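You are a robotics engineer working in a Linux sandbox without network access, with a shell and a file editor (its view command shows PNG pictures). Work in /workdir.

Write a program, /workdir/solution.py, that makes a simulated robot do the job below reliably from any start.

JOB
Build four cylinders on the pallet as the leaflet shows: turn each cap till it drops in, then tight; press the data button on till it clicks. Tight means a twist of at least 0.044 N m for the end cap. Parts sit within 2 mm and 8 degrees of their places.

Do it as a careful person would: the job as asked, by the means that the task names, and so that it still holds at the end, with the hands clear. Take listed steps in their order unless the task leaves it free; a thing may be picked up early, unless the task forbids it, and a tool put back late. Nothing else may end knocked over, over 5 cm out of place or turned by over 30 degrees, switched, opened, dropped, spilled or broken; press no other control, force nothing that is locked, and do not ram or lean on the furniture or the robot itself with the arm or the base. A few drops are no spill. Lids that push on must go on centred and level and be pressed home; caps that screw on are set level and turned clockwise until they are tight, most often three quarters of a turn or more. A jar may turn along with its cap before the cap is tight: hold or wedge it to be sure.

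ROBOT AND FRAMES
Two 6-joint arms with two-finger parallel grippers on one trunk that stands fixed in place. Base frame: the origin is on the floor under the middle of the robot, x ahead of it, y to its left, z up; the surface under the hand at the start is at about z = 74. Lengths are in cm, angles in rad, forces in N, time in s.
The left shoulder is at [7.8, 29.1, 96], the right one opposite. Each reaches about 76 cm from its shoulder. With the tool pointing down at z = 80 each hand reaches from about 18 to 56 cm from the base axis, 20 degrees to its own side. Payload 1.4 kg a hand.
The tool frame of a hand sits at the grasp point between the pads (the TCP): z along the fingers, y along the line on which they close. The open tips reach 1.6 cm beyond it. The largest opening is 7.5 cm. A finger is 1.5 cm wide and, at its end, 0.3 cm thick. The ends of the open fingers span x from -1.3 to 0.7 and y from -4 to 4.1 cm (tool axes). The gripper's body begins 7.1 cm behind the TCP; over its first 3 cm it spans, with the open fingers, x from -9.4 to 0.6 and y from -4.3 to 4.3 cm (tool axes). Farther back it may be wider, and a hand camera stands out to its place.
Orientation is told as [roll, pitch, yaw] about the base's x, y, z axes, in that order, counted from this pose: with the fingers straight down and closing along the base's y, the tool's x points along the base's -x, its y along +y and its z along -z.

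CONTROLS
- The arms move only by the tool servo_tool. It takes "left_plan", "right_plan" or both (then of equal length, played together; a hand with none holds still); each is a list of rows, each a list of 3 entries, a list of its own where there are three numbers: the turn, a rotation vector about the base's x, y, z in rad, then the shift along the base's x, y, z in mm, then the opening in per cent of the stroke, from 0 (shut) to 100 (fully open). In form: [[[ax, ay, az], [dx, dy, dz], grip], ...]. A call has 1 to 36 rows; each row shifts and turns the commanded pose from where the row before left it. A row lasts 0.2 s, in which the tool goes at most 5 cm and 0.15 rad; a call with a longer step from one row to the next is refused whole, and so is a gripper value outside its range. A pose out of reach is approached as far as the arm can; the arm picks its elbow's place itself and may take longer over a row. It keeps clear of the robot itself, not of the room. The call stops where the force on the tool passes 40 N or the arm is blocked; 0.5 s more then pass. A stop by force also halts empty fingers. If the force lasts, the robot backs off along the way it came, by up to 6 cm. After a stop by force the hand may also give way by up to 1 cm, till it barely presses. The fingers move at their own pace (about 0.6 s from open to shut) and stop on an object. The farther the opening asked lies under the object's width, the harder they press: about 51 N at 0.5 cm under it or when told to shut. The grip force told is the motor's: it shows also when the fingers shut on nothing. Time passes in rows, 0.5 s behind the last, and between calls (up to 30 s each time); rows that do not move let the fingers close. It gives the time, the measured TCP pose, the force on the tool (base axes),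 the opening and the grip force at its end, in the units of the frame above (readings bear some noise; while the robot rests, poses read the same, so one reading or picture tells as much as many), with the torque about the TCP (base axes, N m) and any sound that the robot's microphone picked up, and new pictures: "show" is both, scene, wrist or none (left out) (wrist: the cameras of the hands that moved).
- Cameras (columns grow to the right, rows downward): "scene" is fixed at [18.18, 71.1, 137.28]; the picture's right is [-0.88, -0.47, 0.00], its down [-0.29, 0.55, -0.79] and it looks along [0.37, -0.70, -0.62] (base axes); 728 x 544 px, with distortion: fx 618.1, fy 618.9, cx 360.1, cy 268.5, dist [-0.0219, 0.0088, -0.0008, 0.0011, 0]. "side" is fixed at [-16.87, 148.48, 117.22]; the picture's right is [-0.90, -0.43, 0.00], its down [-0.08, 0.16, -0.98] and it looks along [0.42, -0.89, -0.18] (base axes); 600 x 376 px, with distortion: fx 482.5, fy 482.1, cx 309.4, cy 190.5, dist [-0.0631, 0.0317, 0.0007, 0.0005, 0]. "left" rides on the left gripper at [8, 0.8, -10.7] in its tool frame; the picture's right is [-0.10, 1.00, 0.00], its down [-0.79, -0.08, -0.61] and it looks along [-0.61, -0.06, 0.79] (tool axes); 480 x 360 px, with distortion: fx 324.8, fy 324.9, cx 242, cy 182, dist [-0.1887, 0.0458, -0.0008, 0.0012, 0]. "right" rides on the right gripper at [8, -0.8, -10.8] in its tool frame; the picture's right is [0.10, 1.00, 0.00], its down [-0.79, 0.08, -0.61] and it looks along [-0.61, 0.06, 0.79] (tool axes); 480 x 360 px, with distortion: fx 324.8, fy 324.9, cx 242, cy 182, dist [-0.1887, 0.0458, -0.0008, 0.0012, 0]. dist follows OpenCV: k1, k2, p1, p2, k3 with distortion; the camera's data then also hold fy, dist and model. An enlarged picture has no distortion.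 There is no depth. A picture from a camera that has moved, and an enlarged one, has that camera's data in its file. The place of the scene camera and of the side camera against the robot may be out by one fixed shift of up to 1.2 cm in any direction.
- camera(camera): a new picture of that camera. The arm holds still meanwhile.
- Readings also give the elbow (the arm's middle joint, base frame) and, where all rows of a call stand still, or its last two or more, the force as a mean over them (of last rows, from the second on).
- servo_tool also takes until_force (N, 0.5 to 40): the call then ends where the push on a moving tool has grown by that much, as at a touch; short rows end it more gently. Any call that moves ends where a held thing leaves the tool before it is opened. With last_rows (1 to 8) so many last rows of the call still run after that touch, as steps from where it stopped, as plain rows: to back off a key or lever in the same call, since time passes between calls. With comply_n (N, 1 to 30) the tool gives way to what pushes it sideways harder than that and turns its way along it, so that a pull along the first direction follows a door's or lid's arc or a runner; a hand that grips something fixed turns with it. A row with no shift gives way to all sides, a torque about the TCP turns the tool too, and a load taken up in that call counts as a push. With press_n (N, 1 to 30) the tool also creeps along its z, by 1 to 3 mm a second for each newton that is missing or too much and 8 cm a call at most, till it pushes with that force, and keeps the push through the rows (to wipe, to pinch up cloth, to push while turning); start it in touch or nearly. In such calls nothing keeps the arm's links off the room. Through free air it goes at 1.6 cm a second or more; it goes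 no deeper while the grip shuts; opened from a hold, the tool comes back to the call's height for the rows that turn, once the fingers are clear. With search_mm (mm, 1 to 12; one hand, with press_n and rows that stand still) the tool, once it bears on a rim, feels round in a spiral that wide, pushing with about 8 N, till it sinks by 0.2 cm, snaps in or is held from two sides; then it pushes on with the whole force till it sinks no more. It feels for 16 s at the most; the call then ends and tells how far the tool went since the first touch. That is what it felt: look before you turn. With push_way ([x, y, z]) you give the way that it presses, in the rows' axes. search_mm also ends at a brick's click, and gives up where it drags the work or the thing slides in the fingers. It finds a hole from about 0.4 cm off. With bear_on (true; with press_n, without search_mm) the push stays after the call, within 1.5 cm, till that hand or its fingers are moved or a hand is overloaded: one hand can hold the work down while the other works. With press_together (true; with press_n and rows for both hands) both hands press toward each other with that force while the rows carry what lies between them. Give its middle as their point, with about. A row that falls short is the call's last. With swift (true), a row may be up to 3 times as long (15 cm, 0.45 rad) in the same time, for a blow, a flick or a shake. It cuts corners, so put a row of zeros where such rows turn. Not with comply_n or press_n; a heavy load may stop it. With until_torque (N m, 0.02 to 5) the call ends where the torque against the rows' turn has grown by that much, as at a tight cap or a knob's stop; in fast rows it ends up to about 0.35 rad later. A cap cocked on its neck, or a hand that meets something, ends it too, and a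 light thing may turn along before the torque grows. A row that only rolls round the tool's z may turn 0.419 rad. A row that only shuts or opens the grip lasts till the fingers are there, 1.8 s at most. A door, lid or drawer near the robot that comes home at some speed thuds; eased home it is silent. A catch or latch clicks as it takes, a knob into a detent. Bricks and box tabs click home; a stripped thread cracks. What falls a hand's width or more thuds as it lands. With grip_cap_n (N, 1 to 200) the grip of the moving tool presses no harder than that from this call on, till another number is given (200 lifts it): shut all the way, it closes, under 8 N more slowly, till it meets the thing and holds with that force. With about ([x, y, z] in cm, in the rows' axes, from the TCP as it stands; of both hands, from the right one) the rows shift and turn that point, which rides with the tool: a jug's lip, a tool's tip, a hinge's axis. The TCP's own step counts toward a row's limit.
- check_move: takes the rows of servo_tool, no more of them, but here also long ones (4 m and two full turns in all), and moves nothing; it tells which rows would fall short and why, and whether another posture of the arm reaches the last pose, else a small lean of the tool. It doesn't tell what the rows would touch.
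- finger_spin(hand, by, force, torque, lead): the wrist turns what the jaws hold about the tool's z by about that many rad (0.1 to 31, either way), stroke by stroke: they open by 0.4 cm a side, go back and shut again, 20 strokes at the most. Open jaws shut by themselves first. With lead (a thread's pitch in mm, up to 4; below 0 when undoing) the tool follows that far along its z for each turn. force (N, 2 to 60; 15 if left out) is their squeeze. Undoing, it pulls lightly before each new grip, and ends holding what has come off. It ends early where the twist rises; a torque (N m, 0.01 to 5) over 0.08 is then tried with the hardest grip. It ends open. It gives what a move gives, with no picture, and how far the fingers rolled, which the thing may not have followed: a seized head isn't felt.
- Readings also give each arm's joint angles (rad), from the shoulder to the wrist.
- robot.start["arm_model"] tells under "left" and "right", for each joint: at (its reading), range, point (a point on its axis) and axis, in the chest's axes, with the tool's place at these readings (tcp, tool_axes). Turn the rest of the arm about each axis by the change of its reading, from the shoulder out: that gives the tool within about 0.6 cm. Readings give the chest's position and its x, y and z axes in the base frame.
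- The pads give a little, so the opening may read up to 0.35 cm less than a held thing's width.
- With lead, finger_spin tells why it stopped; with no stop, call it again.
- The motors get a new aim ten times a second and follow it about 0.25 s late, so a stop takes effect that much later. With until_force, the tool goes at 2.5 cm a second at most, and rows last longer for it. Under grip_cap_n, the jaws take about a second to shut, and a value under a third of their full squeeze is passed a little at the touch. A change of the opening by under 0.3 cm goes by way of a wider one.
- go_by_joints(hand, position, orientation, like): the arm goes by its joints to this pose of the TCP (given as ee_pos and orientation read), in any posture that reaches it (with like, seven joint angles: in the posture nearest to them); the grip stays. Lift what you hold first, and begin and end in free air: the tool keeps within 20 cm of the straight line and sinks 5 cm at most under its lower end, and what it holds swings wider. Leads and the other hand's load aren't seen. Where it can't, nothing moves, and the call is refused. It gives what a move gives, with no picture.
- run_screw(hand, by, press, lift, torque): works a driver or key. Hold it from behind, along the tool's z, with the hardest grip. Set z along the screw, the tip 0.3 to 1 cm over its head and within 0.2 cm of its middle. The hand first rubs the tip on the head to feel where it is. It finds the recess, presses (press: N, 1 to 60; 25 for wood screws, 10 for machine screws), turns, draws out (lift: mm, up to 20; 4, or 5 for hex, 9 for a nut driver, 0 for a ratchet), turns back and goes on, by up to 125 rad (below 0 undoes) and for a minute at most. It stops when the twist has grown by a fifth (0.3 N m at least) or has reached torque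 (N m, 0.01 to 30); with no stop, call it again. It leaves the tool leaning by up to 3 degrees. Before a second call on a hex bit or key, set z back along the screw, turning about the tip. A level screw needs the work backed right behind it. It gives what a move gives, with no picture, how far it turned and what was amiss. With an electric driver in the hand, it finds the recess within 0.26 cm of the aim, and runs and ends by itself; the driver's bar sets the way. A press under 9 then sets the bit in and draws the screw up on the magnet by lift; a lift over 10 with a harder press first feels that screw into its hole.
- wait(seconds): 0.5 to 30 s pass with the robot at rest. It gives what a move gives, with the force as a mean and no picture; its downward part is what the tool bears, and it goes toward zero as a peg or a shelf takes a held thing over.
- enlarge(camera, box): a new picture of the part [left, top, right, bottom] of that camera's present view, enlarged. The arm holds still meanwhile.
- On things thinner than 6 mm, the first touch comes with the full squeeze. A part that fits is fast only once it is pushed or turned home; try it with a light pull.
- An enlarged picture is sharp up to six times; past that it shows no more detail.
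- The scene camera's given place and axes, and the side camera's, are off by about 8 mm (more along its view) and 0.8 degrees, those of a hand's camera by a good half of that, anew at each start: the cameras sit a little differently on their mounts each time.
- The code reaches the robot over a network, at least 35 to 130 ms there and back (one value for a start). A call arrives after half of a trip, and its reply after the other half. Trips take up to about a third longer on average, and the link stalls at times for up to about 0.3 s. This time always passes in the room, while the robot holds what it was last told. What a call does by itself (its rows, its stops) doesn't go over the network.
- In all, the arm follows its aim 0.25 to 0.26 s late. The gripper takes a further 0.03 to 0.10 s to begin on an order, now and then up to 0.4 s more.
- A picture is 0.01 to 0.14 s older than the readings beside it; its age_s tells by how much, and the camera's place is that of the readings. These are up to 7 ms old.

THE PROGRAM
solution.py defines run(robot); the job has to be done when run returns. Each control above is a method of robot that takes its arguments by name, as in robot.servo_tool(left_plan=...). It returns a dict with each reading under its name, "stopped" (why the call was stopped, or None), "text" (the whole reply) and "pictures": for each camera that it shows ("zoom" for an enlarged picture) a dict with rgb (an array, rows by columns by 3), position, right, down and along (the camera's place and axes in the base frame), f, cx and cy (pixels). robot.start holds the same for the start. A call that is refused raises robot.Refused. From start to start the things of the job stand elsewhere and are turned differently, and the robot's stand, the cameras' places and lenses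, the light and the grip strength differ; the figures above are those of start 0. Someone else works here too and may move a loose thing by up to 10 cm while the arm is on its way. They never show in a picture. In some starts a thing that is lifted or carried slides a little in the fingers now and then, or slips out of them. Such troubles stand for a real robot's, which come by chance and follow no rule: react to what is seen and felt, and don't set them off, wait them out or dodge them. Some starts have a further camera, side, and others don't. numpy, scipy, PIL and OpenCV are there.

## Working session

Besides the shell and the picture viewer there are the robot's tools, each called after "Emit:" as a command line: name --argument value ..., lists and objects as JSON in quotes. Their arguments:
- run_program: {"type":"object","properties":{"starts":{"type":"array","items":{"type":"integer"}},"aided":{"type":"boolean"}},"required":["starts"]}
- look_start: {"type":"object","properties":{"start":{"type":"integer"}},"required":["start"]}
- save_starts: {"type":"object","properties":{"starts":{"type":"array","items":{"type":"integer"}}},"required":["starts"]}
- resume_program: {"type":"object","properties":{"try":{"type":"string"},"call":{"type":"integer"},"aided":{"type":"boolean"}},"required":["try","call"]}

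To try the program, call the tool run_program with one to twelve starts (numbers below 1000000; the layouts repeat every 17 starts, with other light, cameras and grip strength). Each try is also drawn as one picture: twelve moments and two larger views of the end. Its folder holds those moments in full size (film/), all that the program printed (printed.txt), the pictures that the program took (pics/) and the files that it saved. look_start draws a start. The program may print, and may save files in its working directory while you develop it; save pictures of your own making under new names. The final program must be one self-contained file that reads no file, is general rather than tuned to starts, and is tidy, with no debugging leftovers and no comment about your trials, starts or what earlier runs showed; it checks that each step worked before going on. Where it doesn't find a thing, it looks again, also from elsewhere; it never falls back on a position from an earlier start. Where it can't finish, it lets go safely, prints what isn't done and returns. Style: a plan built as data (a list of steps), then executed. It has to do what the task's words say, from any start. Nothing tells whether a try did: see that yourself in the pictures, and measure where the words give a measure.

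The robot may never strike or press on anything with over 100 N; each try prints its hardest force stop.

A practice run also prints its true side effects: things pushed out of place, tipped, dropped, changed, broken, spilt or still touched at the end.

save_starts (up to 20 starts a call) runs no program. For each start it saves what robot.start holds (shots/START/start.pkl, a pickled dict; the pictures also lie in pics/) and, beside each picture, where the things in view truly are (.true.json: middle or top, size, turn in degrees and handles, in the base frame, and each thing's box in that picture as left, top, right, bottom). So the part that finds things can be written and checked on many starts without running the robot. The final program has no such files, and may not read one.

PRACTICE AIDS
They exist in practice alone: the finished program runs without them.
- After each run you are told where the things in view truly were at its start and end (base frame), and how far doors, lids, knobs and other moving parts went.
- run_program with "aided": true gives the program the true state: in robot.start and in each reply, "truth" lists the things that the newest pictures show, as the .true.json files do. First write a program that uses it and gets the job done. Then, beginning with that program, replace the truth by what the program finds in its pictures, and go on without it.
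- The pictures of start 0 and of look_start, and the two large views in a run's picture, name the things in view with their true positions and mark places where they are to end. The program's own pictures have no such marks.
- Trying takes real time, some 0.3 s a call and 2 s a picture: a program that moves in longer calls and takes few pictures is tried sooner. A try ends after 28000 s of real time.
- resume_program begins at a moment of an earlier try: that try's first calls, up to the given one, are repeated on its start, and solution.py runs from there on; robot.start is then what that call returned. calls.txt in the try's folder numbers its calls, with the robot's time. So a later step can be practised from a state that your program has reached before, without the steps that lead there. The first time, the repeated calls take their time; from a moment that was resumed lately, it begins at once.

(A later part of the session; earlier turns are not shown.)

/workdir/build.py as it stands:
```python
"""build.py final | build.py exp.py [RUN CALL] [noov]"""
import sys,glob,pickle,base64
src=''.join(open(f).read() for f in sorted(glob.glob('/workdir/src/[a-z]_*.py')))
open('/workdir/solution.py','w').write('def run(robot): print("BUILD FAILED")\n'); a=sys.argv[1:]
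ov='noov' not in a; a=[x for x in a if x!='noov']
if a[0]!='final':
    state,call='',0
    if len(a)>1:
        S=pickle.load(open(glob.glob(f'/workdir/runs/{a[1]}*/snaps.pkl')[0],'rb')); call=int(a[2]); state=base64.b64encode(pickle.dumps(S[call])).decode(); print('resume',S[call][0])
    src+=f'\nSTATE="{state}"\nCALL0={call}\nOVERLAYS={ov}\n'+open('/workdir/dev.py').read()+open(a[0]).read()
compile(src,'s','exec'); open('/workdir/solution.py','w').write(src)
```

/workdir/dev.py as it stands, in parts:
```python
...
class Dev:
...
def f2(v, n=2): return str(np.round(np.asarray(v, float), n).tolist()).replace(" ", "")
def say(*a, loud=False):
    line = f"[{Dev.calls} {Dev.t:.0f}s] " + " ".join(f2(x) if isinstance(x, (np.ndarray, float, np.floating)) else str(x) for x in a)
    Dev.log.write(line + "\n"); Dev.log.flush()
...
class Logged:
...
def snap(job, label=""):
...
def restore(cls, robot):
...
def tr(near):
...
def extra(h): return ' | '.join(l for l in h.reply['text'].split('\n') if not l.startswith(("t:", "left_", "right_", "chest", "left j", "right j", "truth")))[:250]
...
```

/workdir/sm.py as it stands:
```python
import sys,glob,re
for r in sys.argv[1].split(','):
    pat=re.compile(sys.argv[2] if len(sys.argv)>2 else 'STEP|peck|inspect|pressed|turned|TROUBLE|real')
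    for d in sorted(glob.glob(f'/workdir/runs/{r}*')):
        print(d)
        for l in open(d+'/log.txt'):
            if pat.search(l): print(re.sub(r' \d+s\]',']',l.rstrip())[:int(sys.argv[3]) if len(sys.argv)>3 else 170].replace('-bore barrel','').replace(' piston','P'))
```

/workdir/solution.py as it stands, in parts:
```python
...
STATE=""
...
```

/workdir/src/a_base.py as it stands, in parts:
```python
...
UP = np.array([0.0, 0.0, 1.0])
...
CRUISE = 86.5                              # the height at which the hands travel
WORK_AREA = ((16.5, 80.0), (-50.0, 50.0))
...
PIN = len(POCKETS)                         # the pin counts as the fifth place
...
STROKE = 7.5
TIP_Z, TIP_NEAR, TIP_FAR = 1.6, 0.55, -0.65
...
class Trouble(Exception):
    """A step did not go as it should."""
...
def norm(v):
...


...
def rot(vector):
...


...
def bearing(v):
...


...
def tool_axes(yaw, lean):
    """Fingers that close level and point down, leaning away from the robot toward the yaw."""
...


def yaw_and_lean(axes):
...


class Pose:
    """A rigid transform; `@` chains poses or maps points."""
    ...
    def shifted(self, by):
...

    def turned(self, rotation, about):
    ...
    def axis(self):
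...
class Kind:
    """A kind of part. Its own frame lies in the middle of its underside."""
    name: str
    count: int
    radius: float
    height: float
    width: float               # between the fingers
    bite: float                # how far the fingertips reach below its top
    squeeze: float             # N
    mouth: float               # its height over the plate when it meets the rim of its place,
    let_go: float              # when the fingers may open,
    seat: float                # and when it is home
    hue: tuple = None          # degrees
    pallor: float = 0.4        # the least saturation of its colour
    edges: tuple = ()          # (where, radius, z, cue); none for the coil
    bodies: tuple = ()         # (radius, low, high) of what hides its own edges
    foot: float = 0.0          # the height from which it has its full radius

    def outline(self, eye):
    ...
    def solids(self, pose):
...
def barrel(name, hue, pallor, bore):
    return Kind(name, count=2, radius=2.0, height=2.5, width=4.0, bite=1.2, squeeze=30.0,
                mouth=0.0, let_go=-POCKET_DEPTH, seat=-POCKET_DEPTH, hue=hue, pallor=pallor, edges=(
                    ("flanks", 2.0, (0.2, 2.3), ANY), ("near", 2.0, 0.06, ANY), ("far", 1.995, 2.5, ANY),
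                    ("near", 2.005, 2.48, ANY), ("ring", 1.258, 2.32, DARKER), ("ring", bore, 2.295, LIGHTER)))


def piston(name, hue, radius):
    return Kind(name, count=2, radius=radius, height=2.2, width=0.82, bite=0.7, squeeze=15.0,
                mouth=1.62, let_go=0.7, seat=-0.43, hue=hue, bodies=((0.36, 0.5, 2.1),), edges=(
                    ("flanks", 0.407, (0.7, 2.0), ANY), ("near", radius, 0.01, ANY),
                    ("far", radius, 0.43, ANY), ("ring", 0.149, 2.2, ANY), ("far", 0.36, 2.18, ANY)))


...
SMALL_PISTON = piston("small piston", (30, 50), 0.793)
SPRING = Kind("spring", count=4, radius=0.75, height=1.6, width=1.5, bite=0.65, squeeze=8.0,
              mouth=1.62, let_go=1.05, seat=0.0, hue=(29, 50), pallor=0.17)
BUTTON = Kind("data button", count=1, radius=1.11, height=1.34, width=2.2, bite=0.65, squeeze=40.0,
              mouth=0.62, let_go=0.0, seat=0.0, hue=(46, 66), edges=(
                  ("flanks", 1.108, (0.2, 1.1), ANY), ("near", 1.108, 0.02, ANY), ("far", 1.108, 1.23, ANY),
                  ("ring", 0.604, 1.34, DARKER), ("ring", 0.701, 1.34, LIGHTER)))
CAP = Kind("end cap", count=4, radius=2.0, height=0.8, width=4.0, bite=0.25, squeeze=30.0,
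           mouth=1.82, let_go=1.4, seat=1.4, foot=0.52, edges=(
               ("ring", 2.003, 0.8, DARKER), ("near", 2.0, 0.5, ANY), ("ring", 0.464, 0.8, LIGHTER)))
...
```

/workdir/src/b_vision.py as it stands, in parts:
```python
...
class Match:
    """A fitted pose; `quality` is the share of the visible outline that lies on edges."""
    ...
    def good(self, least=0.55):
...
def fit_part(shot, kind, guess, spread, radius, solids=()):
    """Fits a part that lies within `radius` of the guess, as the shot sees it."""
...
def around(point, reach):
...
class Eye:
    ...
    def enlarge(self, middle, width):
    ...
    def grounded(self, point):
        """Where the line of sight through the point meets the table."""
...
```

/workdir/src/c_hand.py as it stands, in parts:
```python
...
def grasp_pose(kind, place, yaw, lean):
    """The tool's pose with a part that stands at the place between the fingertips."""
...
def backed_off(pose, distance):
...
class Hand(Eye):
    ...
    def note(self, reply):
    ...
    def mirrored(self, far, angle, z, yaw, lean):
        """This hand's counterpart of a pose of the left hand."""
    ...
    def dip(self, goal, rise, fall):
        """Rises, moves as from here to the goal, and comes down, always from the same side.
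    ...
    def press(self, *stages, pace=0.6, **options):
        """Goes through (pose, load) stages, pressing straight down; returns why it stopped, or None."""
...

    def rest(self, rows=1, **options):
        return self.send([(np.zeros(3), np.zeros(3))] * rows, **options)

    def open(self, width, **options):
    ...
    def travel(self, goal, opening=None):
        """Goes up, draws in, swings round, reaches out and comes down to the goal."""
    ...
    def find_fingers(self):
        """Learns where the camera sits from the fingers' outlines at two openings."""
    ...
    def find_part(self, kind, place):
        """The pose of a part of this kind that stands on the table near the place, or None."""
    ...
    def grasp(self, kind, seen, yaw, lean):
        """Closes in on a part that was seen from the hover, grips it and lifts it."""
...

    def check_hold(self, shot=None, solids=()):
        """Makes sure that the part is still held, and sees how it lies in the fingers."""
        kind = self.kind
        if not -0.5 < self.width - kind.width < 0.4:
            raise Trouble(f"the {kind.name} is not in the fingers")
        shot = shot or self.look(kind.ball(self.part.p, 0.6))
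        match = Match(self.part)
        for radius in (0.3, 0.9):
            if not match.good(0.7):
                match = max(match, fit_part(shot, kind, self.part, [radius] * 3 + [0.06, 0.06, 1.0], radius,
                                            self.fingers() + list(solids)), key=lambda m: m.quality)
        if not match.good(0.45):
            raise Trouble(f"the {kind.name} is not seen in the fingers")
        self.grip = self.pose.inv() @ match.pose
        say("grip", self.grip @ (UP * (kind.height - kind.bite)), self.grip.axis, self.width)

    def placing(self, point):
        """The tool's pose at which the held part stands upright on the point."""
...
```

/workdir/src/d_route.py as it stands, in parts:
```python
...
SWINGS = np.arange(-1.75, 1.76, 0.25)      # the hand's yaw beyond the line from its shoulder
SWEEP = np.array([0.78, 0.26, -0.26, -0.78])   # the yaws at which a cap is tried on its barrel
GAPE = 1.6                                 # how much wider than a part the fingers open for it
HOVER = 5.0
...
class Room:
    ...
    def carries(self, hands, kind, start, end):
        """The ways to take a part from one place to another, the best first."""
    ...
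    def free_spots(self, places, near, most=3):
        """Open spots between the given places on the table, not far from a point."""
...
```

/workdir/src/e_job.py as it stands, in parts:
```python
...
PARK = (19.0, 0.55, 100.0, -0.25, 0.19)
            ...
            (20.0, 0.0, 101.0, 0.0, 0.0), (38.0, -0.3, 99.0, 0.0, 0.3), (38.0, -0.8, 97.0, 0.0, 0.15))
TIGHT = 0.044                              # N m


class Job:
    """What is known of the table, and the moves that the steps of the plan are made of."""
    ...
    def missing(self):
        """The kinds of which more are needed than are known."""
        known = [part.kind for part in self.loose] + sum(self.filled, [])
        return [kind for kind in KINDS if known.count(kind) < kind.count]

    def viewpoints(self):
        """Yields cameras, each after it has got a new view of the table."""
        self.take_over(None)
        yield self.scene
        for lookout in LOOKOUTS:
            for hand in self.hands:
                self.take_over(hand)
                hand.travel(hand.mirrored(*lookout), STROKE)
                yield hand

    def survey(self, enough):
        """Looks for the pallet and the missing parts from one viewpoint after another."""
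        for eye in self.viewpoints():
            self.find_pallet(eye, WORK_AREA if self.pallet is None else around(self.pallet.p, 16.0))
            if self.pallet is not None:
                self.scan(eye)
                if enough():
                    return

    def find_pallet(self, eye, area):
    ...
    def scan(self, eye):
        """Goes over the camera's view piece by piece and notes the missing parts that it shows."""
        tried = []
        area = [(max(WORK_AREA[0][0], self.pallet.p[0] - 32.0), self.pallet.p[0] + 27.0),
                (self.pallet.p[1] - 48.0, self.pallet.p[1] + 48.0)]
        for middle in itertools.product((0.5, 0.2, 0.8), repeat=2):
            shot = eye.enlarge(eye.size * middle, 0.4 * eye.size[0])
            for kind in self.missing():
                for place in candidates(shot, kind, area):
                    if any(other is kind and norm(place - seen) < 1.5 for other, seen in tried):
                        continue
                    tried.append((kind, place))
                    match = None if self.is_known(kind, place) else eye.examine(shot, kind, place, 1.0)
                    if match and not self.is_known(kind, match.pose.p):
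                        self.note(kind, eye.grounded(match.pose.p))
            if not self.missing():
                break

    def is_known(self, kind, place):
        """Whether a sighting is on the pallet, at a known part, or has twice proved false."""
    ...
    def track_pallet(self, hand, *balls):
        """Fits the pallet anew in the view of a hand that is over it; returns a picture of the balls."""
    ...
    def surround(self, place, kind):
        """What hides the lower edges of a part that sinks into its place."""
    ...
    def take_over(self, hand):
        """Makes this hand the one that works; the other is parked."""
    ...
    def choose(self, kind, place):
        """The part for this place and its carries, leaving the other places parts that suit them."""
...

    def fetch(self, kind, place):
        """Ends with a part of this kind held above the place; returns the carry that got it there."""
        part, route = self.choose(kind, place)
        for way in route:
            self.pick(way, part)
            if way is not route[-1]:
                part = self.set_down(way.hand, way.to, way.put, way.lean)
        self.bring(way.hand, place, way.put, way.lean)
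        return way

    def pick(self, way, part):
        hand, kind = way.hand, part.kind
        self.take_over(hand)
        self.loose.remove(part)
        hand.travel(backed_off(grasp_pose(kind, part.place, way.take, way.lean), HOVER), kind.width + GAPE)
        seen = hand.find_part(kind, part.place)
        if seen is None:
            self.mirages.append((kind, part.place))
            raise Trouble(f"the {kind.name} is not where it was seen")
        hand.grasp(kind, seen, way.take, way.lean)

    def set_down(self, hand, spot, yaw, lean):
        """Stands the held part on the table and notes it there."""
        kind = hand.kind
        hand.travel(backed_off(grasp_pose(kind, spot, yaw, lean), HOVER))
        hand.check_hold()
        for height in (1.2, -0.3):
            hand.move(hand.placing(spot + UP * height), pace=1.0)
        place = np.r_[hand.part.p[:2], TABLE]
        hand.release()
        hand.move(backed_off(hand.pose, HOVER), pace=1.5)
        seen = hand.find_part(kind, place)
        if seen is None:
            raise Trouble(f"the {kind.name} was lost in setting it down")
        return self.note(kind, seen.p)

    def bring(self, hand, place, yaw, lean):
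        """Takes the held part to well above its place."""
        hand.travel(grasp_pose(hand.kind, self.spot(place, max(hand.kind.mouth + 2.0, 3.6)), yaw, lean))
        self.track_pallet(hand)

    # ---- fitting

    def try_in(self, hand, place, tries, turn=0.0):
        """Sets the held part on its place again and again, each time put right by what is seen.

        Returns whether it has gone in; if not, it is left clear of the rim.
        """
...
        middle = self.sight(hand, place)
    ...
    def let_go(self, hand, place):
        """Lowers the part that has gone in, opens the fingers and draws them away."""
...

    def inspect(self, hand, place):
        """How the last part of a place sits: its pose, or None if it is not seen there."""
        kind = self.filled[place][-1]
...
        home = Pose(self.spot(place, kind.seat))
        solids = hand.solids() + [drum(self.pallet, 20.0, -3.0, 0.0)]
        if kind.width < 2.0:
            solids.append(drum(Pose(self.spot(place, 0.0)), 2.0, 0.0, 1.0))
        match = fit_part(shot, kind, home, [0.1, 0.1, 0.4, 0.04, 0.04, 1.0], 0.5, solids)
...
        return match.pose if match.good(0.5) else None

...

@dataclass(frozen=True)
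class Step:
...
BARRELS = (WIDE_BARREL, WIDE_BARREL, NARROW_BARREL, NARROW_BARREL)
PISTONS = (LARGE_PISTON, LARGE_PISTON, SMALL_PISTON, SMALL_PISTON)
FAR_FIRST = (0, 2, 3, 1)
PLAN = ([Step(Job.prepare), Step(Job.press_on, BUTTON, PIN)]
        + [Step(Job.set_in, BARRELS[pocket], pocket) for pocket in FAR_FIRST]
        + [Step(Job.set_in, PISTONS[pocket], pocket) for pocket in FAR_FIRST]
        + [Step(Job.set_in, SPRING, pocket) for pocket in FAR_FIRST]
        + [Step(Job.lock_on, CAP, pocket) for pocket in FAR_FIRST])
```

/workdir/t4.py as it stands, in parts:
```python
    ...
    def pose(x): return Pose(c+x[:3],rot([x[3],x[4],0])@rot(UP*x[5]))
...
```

```bash
cd /workdir; python3 - <<'EOF'
p='src/a_base.py'; s=open(p).read()
s=s.replace('''    squeeze: float             # N
''','''    squeeze: float             # N
    span: float                # the opening at which the fingertips bear on its top
''')
s=s.replace("bite=1.2, squeeze=30.0,","bite=1.2, squeeze=30.0, span=3.3,").replace("bite=0.7, squeeze=15.0,","bite=0.7, squeeze=15.0, span=0.1,")
s=s.replace("bite=0.65, squeeze=8.0,","bite=0.65, squeeze=8.0, span=1.1,").replace("bite=0.65, squeeze=40.0,","bite=0.65, squeeze=40.0, span=0.6,").replace("bite=0.25, squeeze=30.0,","bite=0.25, squeeze=30.0, span=2.4,")
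open(p,'w').write(s)

p='src/c_hand.py'; s=open(p).read()
s=s.replace('''    def check_hold(self''','''    def holds(self):
        return self.kind is not None and -0.5 < self.width - self.kind.width < 0.4

    def check_hold(self''').replace("        if not -0.5 < self.width - kind.width < 0.4:","        if not self.holds():")
s=s.replace('''    def rest(self, rows''','''    def rise(self, height):
        """Takes any load off, and goes straight up."""
        self.press((self.pose, 0.0), (self.pose.shifted(UP * height), 0.0), pace=0.8)

    def rest(self, rows''')
open(p,'w').write(s)

p='src/e_job.py'; s=open(p).read()
s=s.replace("hand.travel(hand.mirrored(*lookout), STROKE)","hand.travel(hand.mirrored(*lookout), None if hand.kind else STROKE)")
s=s.replace('''            self.find_pallet(eye, WORK_AREA if self.pallet is None else around(self.pallet.p, 16.0))
            if self.pallet is not None:
                self.scan(eye)
                if enough():
                    return
''','''            found |= self.find_pallet(eye, WORK_AREA if self.pallet is None else around(self.pallet.p, 16.0))
            if found:
                self.scan(eye)
                if enough():
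                    return
        if not found:
            raise Trouble("the pallet was not found")
''').replace('''        for eye in self.viewpoints():
            found''','''        found = False
        for eye in self.viewpoints():
            found''')
s=s.replace('''            shot = eye.enlarge(eye.size * middle, 0.4 * eye.size[0])
''','''            if not self.missing():
                break
            shot = eye.enlarge(eye.size * middle, 0.4 * eye.size[0])
''').replace('''                        self.note(kind, eye.grounded(match.pose.p))
            if not self.missing():
                break
''','''                        self.note(kind, eye.grounded(match.pose.p))
''')
s=s.replace("for part in self.loose] + sum(self.filled, [])","for part in self.loose] + sum(self.filled, [hand.kind for hand in self.hands])")
a=s.index('    def fetch'); b=s.index('    def set_down')
s=s[:a]+'''    def fetch(self, kind, place):
        """Brings a part of this kind to well above the place; returns the hand that holds it."""
        part, route = self.choose(kind, place)
        for way in route:
            self.pick(way, part)
            if way is not route[-1]:
                part = self.set_down(way.hand, way.to, way.put, way.lean)
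        way.hand.travel(grasp_pose(kind, self.spot(place, max(kind.mouth + 2.0, 3.6)), way.put, way.lean))
        self.track_pallet(way.hand)
        return way.hand

    def pick(self, way, part):
        hand, kind = way.hand, part.kind
        self.take_over(hand)
        hand.travel(backed_off(grasp_pose(kind, part.place, way.take, way.lean), HOVER), kind.width + GAPE)
        seen = hand.find_part(kind, part.place)
        self.loose.remove(part)
        if seen is None:
            self.mirages.append((kind, part.place))
            raise Trouble(f"the {kind.name} is not where it was seen")
        if norm(seen.p - part.place) > 3.5:
            if not self.is_known(kind, seen.p):
                self.note(kind, seen.p)
            raise Trouble(f"the {kind.name} stands elsewhere now")
        hand.grasp(kind, seen, way.take, way.lean)

'''+s[b:]
a=s.index('    def bring'); b=s.index('    # ---- fitting')
s=s[:a]+'''    def put_aside(self, hand):
        """Stands the held part on an open spot that the hand can reach as it holds it."""
        room, lean = self.room(), yaw_and_lean(hand.placing(hand.part.p).R)[1]
        ways = [(room.strain(hand, hand.kind, spot, swing, lean), swing, tuple(spot))
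                for spot in room.free_spots(self.stands, hand.pose.p, 8) for swing in SWINGS]
        strain, swing, spot = min(ways, default=(np.inf, 0.0, None))
        if strain == np.inf:
            raise Trouble(f"no room was found to put the {hand.kind.name} down")
        self.set_down(hand, np.array(spot), bearing(spot - hand.base) + swing, lean)

'''+s[b:]
a=s.index('    def inspect'); b=s.index('@dataclass(frozen=True)')
s=s[:a]+'''    def attend(self, place):
        """Has a hand over a place that is filled; returns it, with the yaw and the lean that suit it."""
        kind = self.filled[place][-1]
        home = self.spot(place, kind.seat)
        ways = self.room().carries(self.hands, kind, home, home)
        if not ways:
            raise Trouble(f"the {kind.name} is out of reach")
        way = min(ways, key=lambda way: way.cost - (way.hand is self.busy))
        self.take_over(way.hand)
        way.hand.travel(grasp_pose(kind, home + UP * (kind.bite + 3.0), way.put, way.lean), kind.span)
        self.track_pallet(way.hand)
        return way.hand, way.put, way.lean

    def inspect(self, hand, place):
        """The pose of the last part of a place, and how high it stands over its seat."""
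        kind = self.filled[place][-1]
        shot = self.track_pallet(hand, (self.spot(place, 1.1), 2.9))
        home = Pose(self.spot(place, kind.seat))
        match = Match(home)
        for height in (0.0, kind.mouth - kind.seat):
            if not match.good(0.7):
                match = max(match, fit_part(shot, kind, home.shifted(UP * height), [0.1, 0.1, 0.4, 0.04, 0.04, 1.0],
                                            0.5, hand.solids() + self.surround(place, kind)), key=lambda m: m.quality)
        say("inspect", kind.name, match.pose.p - home.p, np.degrees(match.pose.axis[:2]), match.quality, match.samples, tr(home.p))
        if not match.good(0.5):
            raise Trouble(f"the {kind.name} is not seen on its place")
        return match.pose, match.pose.p[2] - home.p[2] + kind.radius * match.pose.tilt

    def bear_on(self, hand, place, yaw, lean, load):
        """Presses both fingertips on the last part of a place; returns their pose and its top."""
        kind, axes = self.filled[place][-1], tool_axes(yaw, lean)
        tips = axes @ [np.interp(lean, [-0.05, 0.05], [TIP_FAR, TIP_NEAR]), 0.0, TIP_Z + 0.05]
        top = self.inspect(hand, place)[0] @ (UP * kind.height)
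        hand.dip(Pose(top + UP * 0.8 - tips, axes), 1.2, 1.2)
        top = self.inspect(hand, place)[0] @ (UP * kind.height)
        touch = Pose(top - tips, axes)
        hand.press((touch.shifted(UP * 0.5), 0.0), (touch, 0.0), (touch, load))
        say("pressed", load, hand.pose.p - touch.p, hand.reply[hand.name + "_force"], extra(hand))
        return touch, top

    def push(self, place, load):
        """Presses on the last part of a place; returns how high it then stands over its seat."""
        hand, yaw, lean = self.attend(place)
        self.bear_on(hand, place, yaw, lean, load)
        hand.rise(2.5)
        return self.inspect(hand, place)[1]

    def stroke(self, hand, place, lean, load, **options):
        """Presses both fingertips on the cap and turns them clockwise; returns why that stopped."""
        yaw = bearing(self.spot(place, 0.0) - hand.base) + 0.5
        touch, top = self.bear_on(hand, place, yaw, lean, load)
        arc = [touch.turned(rot(-UP * angle), top) for angle in np.linspace(0.2, 1.0, 5)]
        stopped = hand.press(*((pose, load) for pose in arc), pace=0.9, **options)
        say("turned", np.degrees(yaw - yaw_and_lean(hand.pose.R)[0]), hand.pose.p - arc[-1].p, hand.reply[hand.name + "_force"], hand.reply[hand.name + "_wrist_torque"], tr(top), stopped)
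        hand.rise(2.5)
        return stopped

    # ---- the steps

    def prepare(self, step):
        for hand in self.hands:
            hand.travel(hand.mirrored(*PARK))
            if not (hand.find_fingers() or hand.find_fingers()):
                print(f"the {hand.name} hand's fingers were not made out; its camera is taken as given")
        self.survey(lambda: not self.missing())

    def set_in(self, step):
        kind, place = step.kind, step.place
        if kind in self.filled[place]:
            hand = self.attend(place)[0]
        else:
            hand = self.fetch(kind, place)
            swings = np.r_[SWEEP, (SWEEP[:0:-1] + SWEEP[-2::-1]) / 2, SWEEP] if kind is CAP else SWEEP[[0, 0]]
            if not any(self.try_in(hand, place, 3 if kind is CAP else 7, turn)
                       for turn in np.diff(swings, prepend=SWEEP[0])):
                raise Trouble(f"the {kind.name} would not go in")
            self.let_go(hand, place)
        if self.inspect(hand, place)[1] > PROUD and self.push(place, 5.0) > PROUD:
            raise Trouble(f"the {kind.name} does not sit home")

    def press_home(self, step):
        for load in (10.0, 18.0, 26.0):
            if self.push(step.place, load) < 0.1 and any(hand.clicked for hand in self.hands):
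                return
        raise Trouble("the data button did not click")

    def tighten(self, step):
        hand, _, lean = self.attend(step.place)
        for load in (7.0, 10.0):
            self.stroke(hand, step.place, lean, load)
        self.stroke(hand, step.place, lean, 14.0, until_torque=0.06)
        self.inspect(hand, step.place)

    # ---- going through the plan

    def recover(self):
        """After trouble: gets the working hand clear and empty, and looks the table over again."""
        hand = self.busy
        if hand is not None:
            if not hand.holds():
                hand.kind, hand.opening = None, max(hand.opening, hand.width + 1.0)
            hand.rest(3)
            hand.rise(np.clip(CRUISE - hand.pose.p[2], 0.0, 5.0))
        self.survey(lambda: not self.missing())
        for hand in self.hands:
            if hand.kind:
                self.take_over(hand)
                self.put_aside(hand)

    def carry_out(self, step):
        """Does a step, recovering from trouble a few times; returns the last trouble, or None."""
        trouble = None
        for _ in range(ATTEMPTS):
            try:
                if trouble:
                    self.recover()
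                return step.action(self, step)
            except Trouble as raised:
                trouble = raised
                print(f"{step}: {trouble}")
                say("TROUBLE", trouble)
        return trouble


'''+s[b:]
s=s.replace("TIGHT = 0.044                              # N m","TIGHT = 0.044                              # N m\nPROUD = 0.3                                # a part that stands higher over its seat is not home\nATTEMPTS = 4")
a=s.index('PLAN = (')
s=s[:a]+'''PLAN = ([Step(Job.prepare), Step(Job.set_in, BUTTON, PIN), Step(Job.press_home, BUTTON, PIN)]
        + [Step(Job.set_in, BARRELS[pocket], pocket) for pocket in FAR_FIRST]
        + [Step(Job.set_in, PISTONS[pocket], pocket) for pocket in FAR_FIRST]
        + [Step(Job.set_in, SPRING, pocket) for pocket in FAR_FIRST]
        + [Step(action, CAP, pocket) for pocket in FAR_FIRST for action in (Job.set_in, Job.tighten)])
'''
open(p,'w').write(s)
p='src/d_route.py'; s=open(p).read()
open(p,'w').write(s)
EOF
cat > y1.py <<'EOF'
LAST=23
def run(robot):
    robot=Logged(robot); Dev.most=1800; Dev.longest=2400
    job,first=restore(Job,robot) if STATE else (Job(robot),0)
    try:
        for n in range(first,LAST):
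            snap(job,n); say('STEP',n,PLAN[n])
            t=job.carry_out(PLAN[n])
            if t: say('GAVE UP',n,PLAN[n],t,loud=True); break
            if n==0: say('pallet',job.pallet.p,job.middle,[k.name for k in job.missing()],' '.join(f"{p.kind.name[:3]}{f2(p.place[:2],0)}" for p in job.loose))
        else: snap(job,LAST)
    finally: say('real',time.monotonic()-Dev.began,'cpu',time.process_time(),loud=True); pickle.dump(Dev.fits, open("fits.pkl", "wb"))
EOF
sed -i 's/^ATTEMPTS = 4/ATTEMPTS = 2/' src/e_job.py; python3 build.py y1.py; grep -n "def try_in" -A32 src/e_job.py
```

```text
222:    def try_in(self, hand, place, tries, turn=0.0):
223-        """Sets the held part on its place again and again, each time put right by what is seen.
224-
225-        Returns whether it has gone in; if not, it is left clear of the rim.
226-        """
227-        kind, above, below = hand.kind, 1.6, 0.55
228-        middle = self.sight(hand, place)
229-        goal = middle + UP * (kind.mouth + 0.6)
230-        hand.dip(hand.placing(goal).turned(rot(UP * turn), goal), 0.9, 0.9)
231-        middle = self.sight(hand, place)
232-        rise = middle[2] + kind.mouth + above - hand.part.p[2]
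233-        say("hover", kind.name, hand.part.p - middle - UP * kind.mouth, np.degrees(hand.part.axis[:2]))
234-        for _ in range(tries):
235-            hand.dip(hand.placing(np.r_[middle[:2], hand.part.p[2]]), rise, above + below)
236-            rise = above + below
237-            middle = self.sight(hand, place)
238-            off = hand.part.p - middle - UP * kind.mouth
239-            say("peck", kind.name, off, np.degrees(hand.part.axis[:2]), tr(middle))
240-            if off[2] < -0.25:
241-                return True
242-            ray = hand.part.p - hand.camera.p      # it rests on the rim, which tells how far off it is
243-            middle[:2] += 0.8 * ray[:2] / ray[2] * max(off[2], -0.05)
244-            if kind is CAP and norm(off[:2]) < 0.05:
245-                break
246-        hand.move(hand.pose.shifted(UP * (rise + 0.6)), pace=0.8)
247-        return False
248-
249-    def let_go(self, hand, place):
250-        """Lowers the part that has gone in, opens the fingers and draws them away."""
251-        kind = hand.kind
252-        hand.move(hand.pose.shifted(UP * min(0.0, PLATE + kind.let_go - hand.part.p[2])), pace=0.4)
253-        hand.release()
254-        hand.move(hand.pose.shifted(UP * 3.0), pace=0.8)
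```

Emit:
run_program --starts '[1,3,5,7]' --aided true

```text
start 1: the program ran to its end; ended at 469 s after 425 calls; force stops 0; side effects: none; picture: runs/031_start1/film.png
truly, at the start (base frame, cm): workpiece pallet middle [38.8, 2.5, 76.4], turned 180.0 degrees; wide-bore barrel middle [59.3, 31.4, 75.2], turned 114.0 degrees; large piston middle [27.4, 3.2, 75.1], turned -11.0 degrees; coil spring middle [41.3, -16.9, 74.8], turned -116.0 degrees; narrow-bore barrel middle [49.9, -1.1, 75.2], turned -154.0 degrees; small piston middle [31.2, 21.0, 75.1], turned -62.0 degrees; coil spring middle [24.6, 10.5, 74.8], turned -156.0 degrees; wide-bore barrel middle [39.2, 24.8, 75.2], turned 6.0 degrees; large piston middle [35.5, 16.1, 75.1], turned -171.0 degrees; coil spring middle [52.3, -24.5, 74.8], turned -53.0 degrees; narrow-bore barrel middle [31.3, 35.1, 75.2], turned 41.0 degrees; small piston middle [48.7, 14.5, 75.1], turned -66.0 degrees; coil spring middle [24.4, -4.3, 74.8], turned -3.0 degrees; end cap middle [41.7, -29.7, 74.4], turned 56.0 degrees; end cap middle [25.6, -10.3, 74.4], turned 16.0 degrees; end cap middle [27.9, -26.3, 74.4], turned 64.0 degrees
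truly, at the end (base frame, cm): workpiece pallet middle [38.8, 2.5, 76.4], turned -180.0 degrees; wide-bore barrel middle [42.1, 8.1, 78.7], turned -157.0 degrees; large piston middle [35.5, -3.1, 78.8], turned -35.0 degrees; coil spring middle [41.3, -16.9, 74.8], turned -116.0 degrees; narrow-bore barrel middle [42.1, -3.1, 78.7], turned -123.0 degrees; small piston middle [35.4, 8.0, 78.8], turned -81.0 degrees; coil spring middle [24.6, 10.5, 74.8], turned -156.0 degrees; wide-bore barrel middle [35.5, -3.1, 78.7], turned -33.0 degrees; large piston middle [42.0, 8.1, 78.8], turned -173.0 degrees; coil spring middle [52.3, -24.5, 74.8], turned -53.0 degrees; narrow-bore barrel middle [35.4, 8.0, 78.7], turned 22.0 degrees; small piston middle [42.1, -3.1, 78.8], turned -101.0 degrees; coil spring middle [42.0, 8.0, 79.0], turned 43.0 degrees; end cap middle [41.7, -29.7, 74.4], turned 56.0 degrees; end cap middle [25.6, -10.3, 74.4], turned 16.0 degrees; end cap middle [27.9, -26.3, 74.4], turned 64.0 degrees
spring at pocket 1: the spring is not seen on its place
spring at pocket 1: the spring is not seen on its place
[425 468s] GAVE UP 11 spring at pocket 1 the spring is not seen on its place
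[425 468s] real 479.39 cpu 65.21

start 3: the program ran to its end; ended at 800 s after 798 calls; force stops 0; side effects: wj barrel is still touched; picture: runs/031_start3/film.png
truly, at the start (base frame, cm): workpiece pallet middle [41.6, -3.3, 76.4], turned 178.0 degrees; wide-bore barrel middle [58.8, 15.9, 75.2], turned 78.0 degrees; large piston middle [35.5, 22.7, 75.1], turned 34.0 degrees; coil spring middle [60.4, -14.9, 74.8], turned -24.0 degrees; narrow-bore barrel middle [52.6, 14.1, 75.2], turned -174.0 degrees; small piston middle [31.6, -5.0, 75.1], turned -169.0 degrees; coil spring middle [34.4, -39.0, 74.8], turned -102.0 degrees; wide-bore barrel middle [40.7, 20.9, 75.2], turned 95.0 degrees; large piston middle [32.0, -11.5, 75.1], turned 103.0 degrees; coil spring middle [56.0, -15.0, 74.8], turned 88.0 degrees; narrow-bore barrel middle [39.2, 11.4, 75.2], turned -78.0 degrees; small piston middle [32.9, 18.4, 75.1], turned -133.0 degrees; coil spring middle [28.1, -19.0, 74.8], turned -149.0 degrees; end cap middle [54.8, 0.3, 74.4], turned 7.0 degrees; end cap middle [48.5, -26.1, 74.4], turned -100.0 degrees; end cap middle [36.3, -19.4, 74.4], turned -170.0 degrees
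truly, at the end (base frame, cm): workpiece pallet middle [41.6, -3.3, 76.4], turned 178.0 degrees; wide-bore barrel middle [38.0, -8.7, 78.7], turned 26.0 degrees; large piston middle [45.2, 2.1, 78.8], turned 37.0 degrees; coil spring middle [44.7, -9.0, 79.0], turned 5.0 degrees; narrow-bore barrel middle [38.3, 2.6, 80.6], turned 148.0 degrees; small piston middle [44.7, -9.0, 78.8], turned 162.0 degrees; coil spring middle [34.4, -39.0, 74.8], turned -102.0 degrees; wide-bore barrel middle [45.2, 2.1, 78.7], turned 144.0 degrees; large piston middle [38.0, -8.8, 78.8], turned 82.0 degrees; coil spring middle [45.3, 2.2, 79.0], turned 120.0 degrees; narrow-bore barrel middle [44.8, -9.0, 78.7], turned -112.0 degrees; small piston middle [38.2, 2.7, 80.7], turned -141.0 degrees; coil spring middle [38.2, 2.7, 80.9], turned -117.0 degrees; end cap middle [54.8, 0.3, 74.4], turned 7.0 degrees; end cap middle [48.5, -26.1, 74.4], turned -100.0 degrees; end cap middle [36.3, -19.4, 74.4], turned -170.0 degrees
small piston at pocket 4: the small piston stands elsewhere now
spring at pocket 4: the spring would not go in
spring at pocket 4: the spring is not seen on its place
[798 800s] GAVE UP 13 spring at pocket 4 the spring is not seen on its place
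[798 800s] real 886.57 cpu 127.04

start 5: the program ran to its end; ended at 743 s after 743 calls; force stops 0; side effects: wj spring is still touched; picture: runs/031_start5/film.png
truly, at the start (base frame, cm): workpiece pallet middle [38.3, -8.9, 76.4], turned 0.0 degrees; wide-bore barrel middle [39.9, 7.8, 75.2], turned -160.0 degrees; large piston middle [20.5, -17.5, 75.1], turned -20.0 degrees; coil spring middle [46.7, 3.7, 74.8], turned 42.0 degrees; narrow-bore barrel middle [53.6, 9.8, 75.2], turned -147.0 degrees; small piston middle [30.5, 7.6, 75.1], turned -8.0 degrees; coil spring middle [38.9, -41.7, 74.8], turned 119.0 degrees; wide-bore barrel middle [20.7, -11.0, 75.2], turned 87.0 degrees; large piston middle [30.3, 13.0, 75.1], turned -146.0 degrees; coil spring middle [45.9, -21.5, 74.8], turned -101.0 degrees; narrow-bore barrel middle [50.4, -6.8, 75.2], turned 159.0 degrees; small piston middle [23.5, 10.9, 75.1], turned 93.0 degrees; coil spring middle [30.3, -33.9, 74.8], turned -22.0 degrees; end cap middle [40.8, -27.4, 74.4], turned -167.0 degrees; end cap middle [43.9, -36.0, 74.4], turned 108.0 degrees; end cap middle [51.5, -18.2, 74.4], turned 54.0 degrees
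truly, at the end (base frame, cm): workpiece pallet middle [38.3, -8.9, 76.4], turned 0.0 degrees; wide-bore barrel middle [41.6, -3.4, 78.7], turned -171.0 degrees; large piston middle [41.6, -3.5, 78.8], turned -36.0 degrees; coil spring middle [41.5, -14.5, 79.0], turned -5.0 degrees; narrow-bore barrel middle [34.9, -3.4, 78.7], turned 171.0 degrees; small piston middle [41.5, -14.5, 78.8], turned -38.0 degrees; coil spring middle [41.5, -3.5, 79.0], turned 179.0 degrees; wide-bore barrel middle [35.0, -14.4, 78.7], turned 61.0 degrees; large piston middle [34.9, -14.4, 78.8], turned -164.0 degrees; coil spring middle [35.3, -14.2, 80.6], turned -90.0 degrees; narrow-bore barrel middle [41.5, -14.5, 78.7], turned -174.0 degrees; small piston middle [34.9, -3.4, 78.8], turned 90.0 degrees; coil spring middle [34.9, -3.4, 79.0], turned 17.0 degrees; end cap middle [40.8, -27.4, 74.4], turned -167.0 degrees; end cap middle [43.9, -36.0, 74.4], turned 108.0 degrees; end cap middle [51.5, -18.2, 74.4], turned 54.0 degrees
spring at pocket 1: the spring is not seen on its place
spring at pocket 3: the spring would not go in
spring at pocket 2: the spring was lost from sight
spring at pocket 2: the spring is not seen in the fingers
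[743 743s] GAVE UP 14 spring at pocket 2 the spring is not seen in the fingers
[743 743s] real 839.68 cpu 129.45

start 7: the program ran to its end; ended at 413 s after 387 calls; force stops 0; side effects: none; picture: runs/031_start7/film.png
truly, at the start (base frame, cm): workpiece pallet middle [44.4, 13.4, 76.4], turned 173.0 degrees; wide-bore barrel middle [29.4, 18.8, 75.2], turned 148.0 degrees; large piston middle [49.2, 39.4, 75.1], turned 54.0 degrees; coil spring middle [38.3, -20.0, 74.8], turned 38.0 degrees; narrow-bore barrel middle [20.8, 15.0, 75.2], turned 49.0 degrees; small piston middle [25.1, 30.1, 75.1], turned -83.0 degrees; coil spring middle [36.3, -15.0, 74.8], turned -1.0 degrees; wide-bore barrel middle [47.3, 28.3, 75.2], turned 64.0 degrees; large piston middle [28.5, 13.5, 75.1], turned -178.0 degrees; coil spring middle [43.2, -3.8, 74.8], turned -101.0 degrees; narrow-bore barrel middle [26.3, 36.6, 75.2], turned 137.0 degrees; small piston middle [29.0, 3.8, 75.1], turned -91.0 degrees; coil spring middle [40.1, -14.5, 74.8], turned -110.0 degrees; end cap middle [24.9, -1.4, 74.4], turned 22.0 degrees; end cap middle [23.3, -13.4, 74.4], turned 86.0 degrees; end cap middle [20.2, 7.9, 74.4], turned -117.0 degrees
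truly, at the end (base frame, cm): workpiece pallet middle [44.4, 13.4, 76.4], turned 173.0 degrees; wide-bore barrel middle [48.4, 18.5, 78.7], turned -172.0 degrees; large piston middle [40.4, 8.4, 78.8], turned 12.0 degrees; coil spring middle [38.3, -20.0, 74.8], turned 38.0 degrees; narrow-bore barrel middle [41.8, 19.2, 78.7], turned 75.0 degrees; small piston middle [41.8, 19.2, 78.8], turned -68.0 degrees; coil spring middle [36.3, -15.0, 74.8], turned -1.0 degrees; wide-bore barrel middle [40.5, 8.4, 78.7], turned 103.0 degrees; large piston middle [48.4, 18.5, 78.8], turned -142.0 degrees; coil spring middle [43.2, -3.8, 74.8], turned -101.0 degrees; narrow-bore barrel middle [47.0, 7.5, 78.7], turned 42.0 degrees; small piston middle [47.0, 7.5, 78.8], turned -71.0 degrees; coil spring middle [40.1, -14.5, 74.8], turned -110.0 degrees; end cap middle [24.9, -1.4, 74.4], turned 22.0 degrees; end cap middle [23.3, -13.4, 74.4], turned 86.0 degrees; end cap middle [20.2, 7.9, 74.4], turned -117.0 degrees
spring at pocket 1: the spring stands elsewhere now
spring at pocket 1: the spring stands elsewhere now
[387 411s] GAVE UP 11 spring at pocket 1 the spring stands elsewhere now
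[387 411s] real 432.14 cpu 53.78
```

```bash
cd /workdir; python3 sm.py 031 'TROUBLE|GAVE|real|pressed|turned'
```

```text
/workdir/runs/031_start1
[97] pressed 10.0 [-0.17,-0.13,-0.15] [0.2, -0.2, 10.7] heard: snap
[380] pressed 5.0 [-0.28,-0.09,-0.0] [-1.6, -1.8, 5.8]
[416] TROUBLE the spring is not seen on its place
[425] TROUBLE the spring is not seen on its place
[425] GAVE UP 11 spring at pocket 1 the spring is not seen on its place
[425] real 479.39 cpu 65.21
/workdir/runs/031_start3
[259] pressed 10.0 [-0.18,0.09,-0.09] [-5.6, -3.8, 10.8] heard: snap
[510] TROUBLE the smallP stands elsewhere now
[748] TROUBLE the spring would not go in
[798] TROUBLE the spring is not seen on its place
[798] GAVE UP 13 spring at pocket 4 the spring is not seen on its place
[798] real 886.57 cpu 127.04
/workdir/runs/031_start5
[152] pressed 10.0 [-0.23,-0.04,0.06] [0.1, 0.5, 12.9]
[311] pressed 5.0 [-0.14,0.01,0.06] [-2.6, -1.8, 6.3]
[397] pressed 5.0 [-0.11,0.1,0.16] [1.0, 0.8, 6.8]
[437] pressed 5.0 [-0.14,0.07,0.03] [1.9, -0.5, 8.2]
[482] TROUBLE the spring is not seen on its place
[566] TROUBLE the spring would not go in
[688] TROUBLE the spring was lost from sight
[743] TROUBLE the spring is not seen in the fingers
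[743] GAVE UP 14 spring at pocket 2 the spring is not seen in the fingers
[743] real 839.68 cpu 129.45
/workdir/runs/031_start7
[121] pressed 10.0 [0.01,0.08,0.02] [0.5, -0.5, 12.8] heard: snap
[348] pressed 5.0 [-0.09,-0.12,0.1] [6.2, -2.1, 6.2]
[377] TROUBLE the spring stands elsewhere now
[387] TROUBLE the spring stands elsewhere now
[387] GAVE UP 11 spring at pocket 1 the spring stands elsewhere now
[387] real 432.14 cpu 53.78
```

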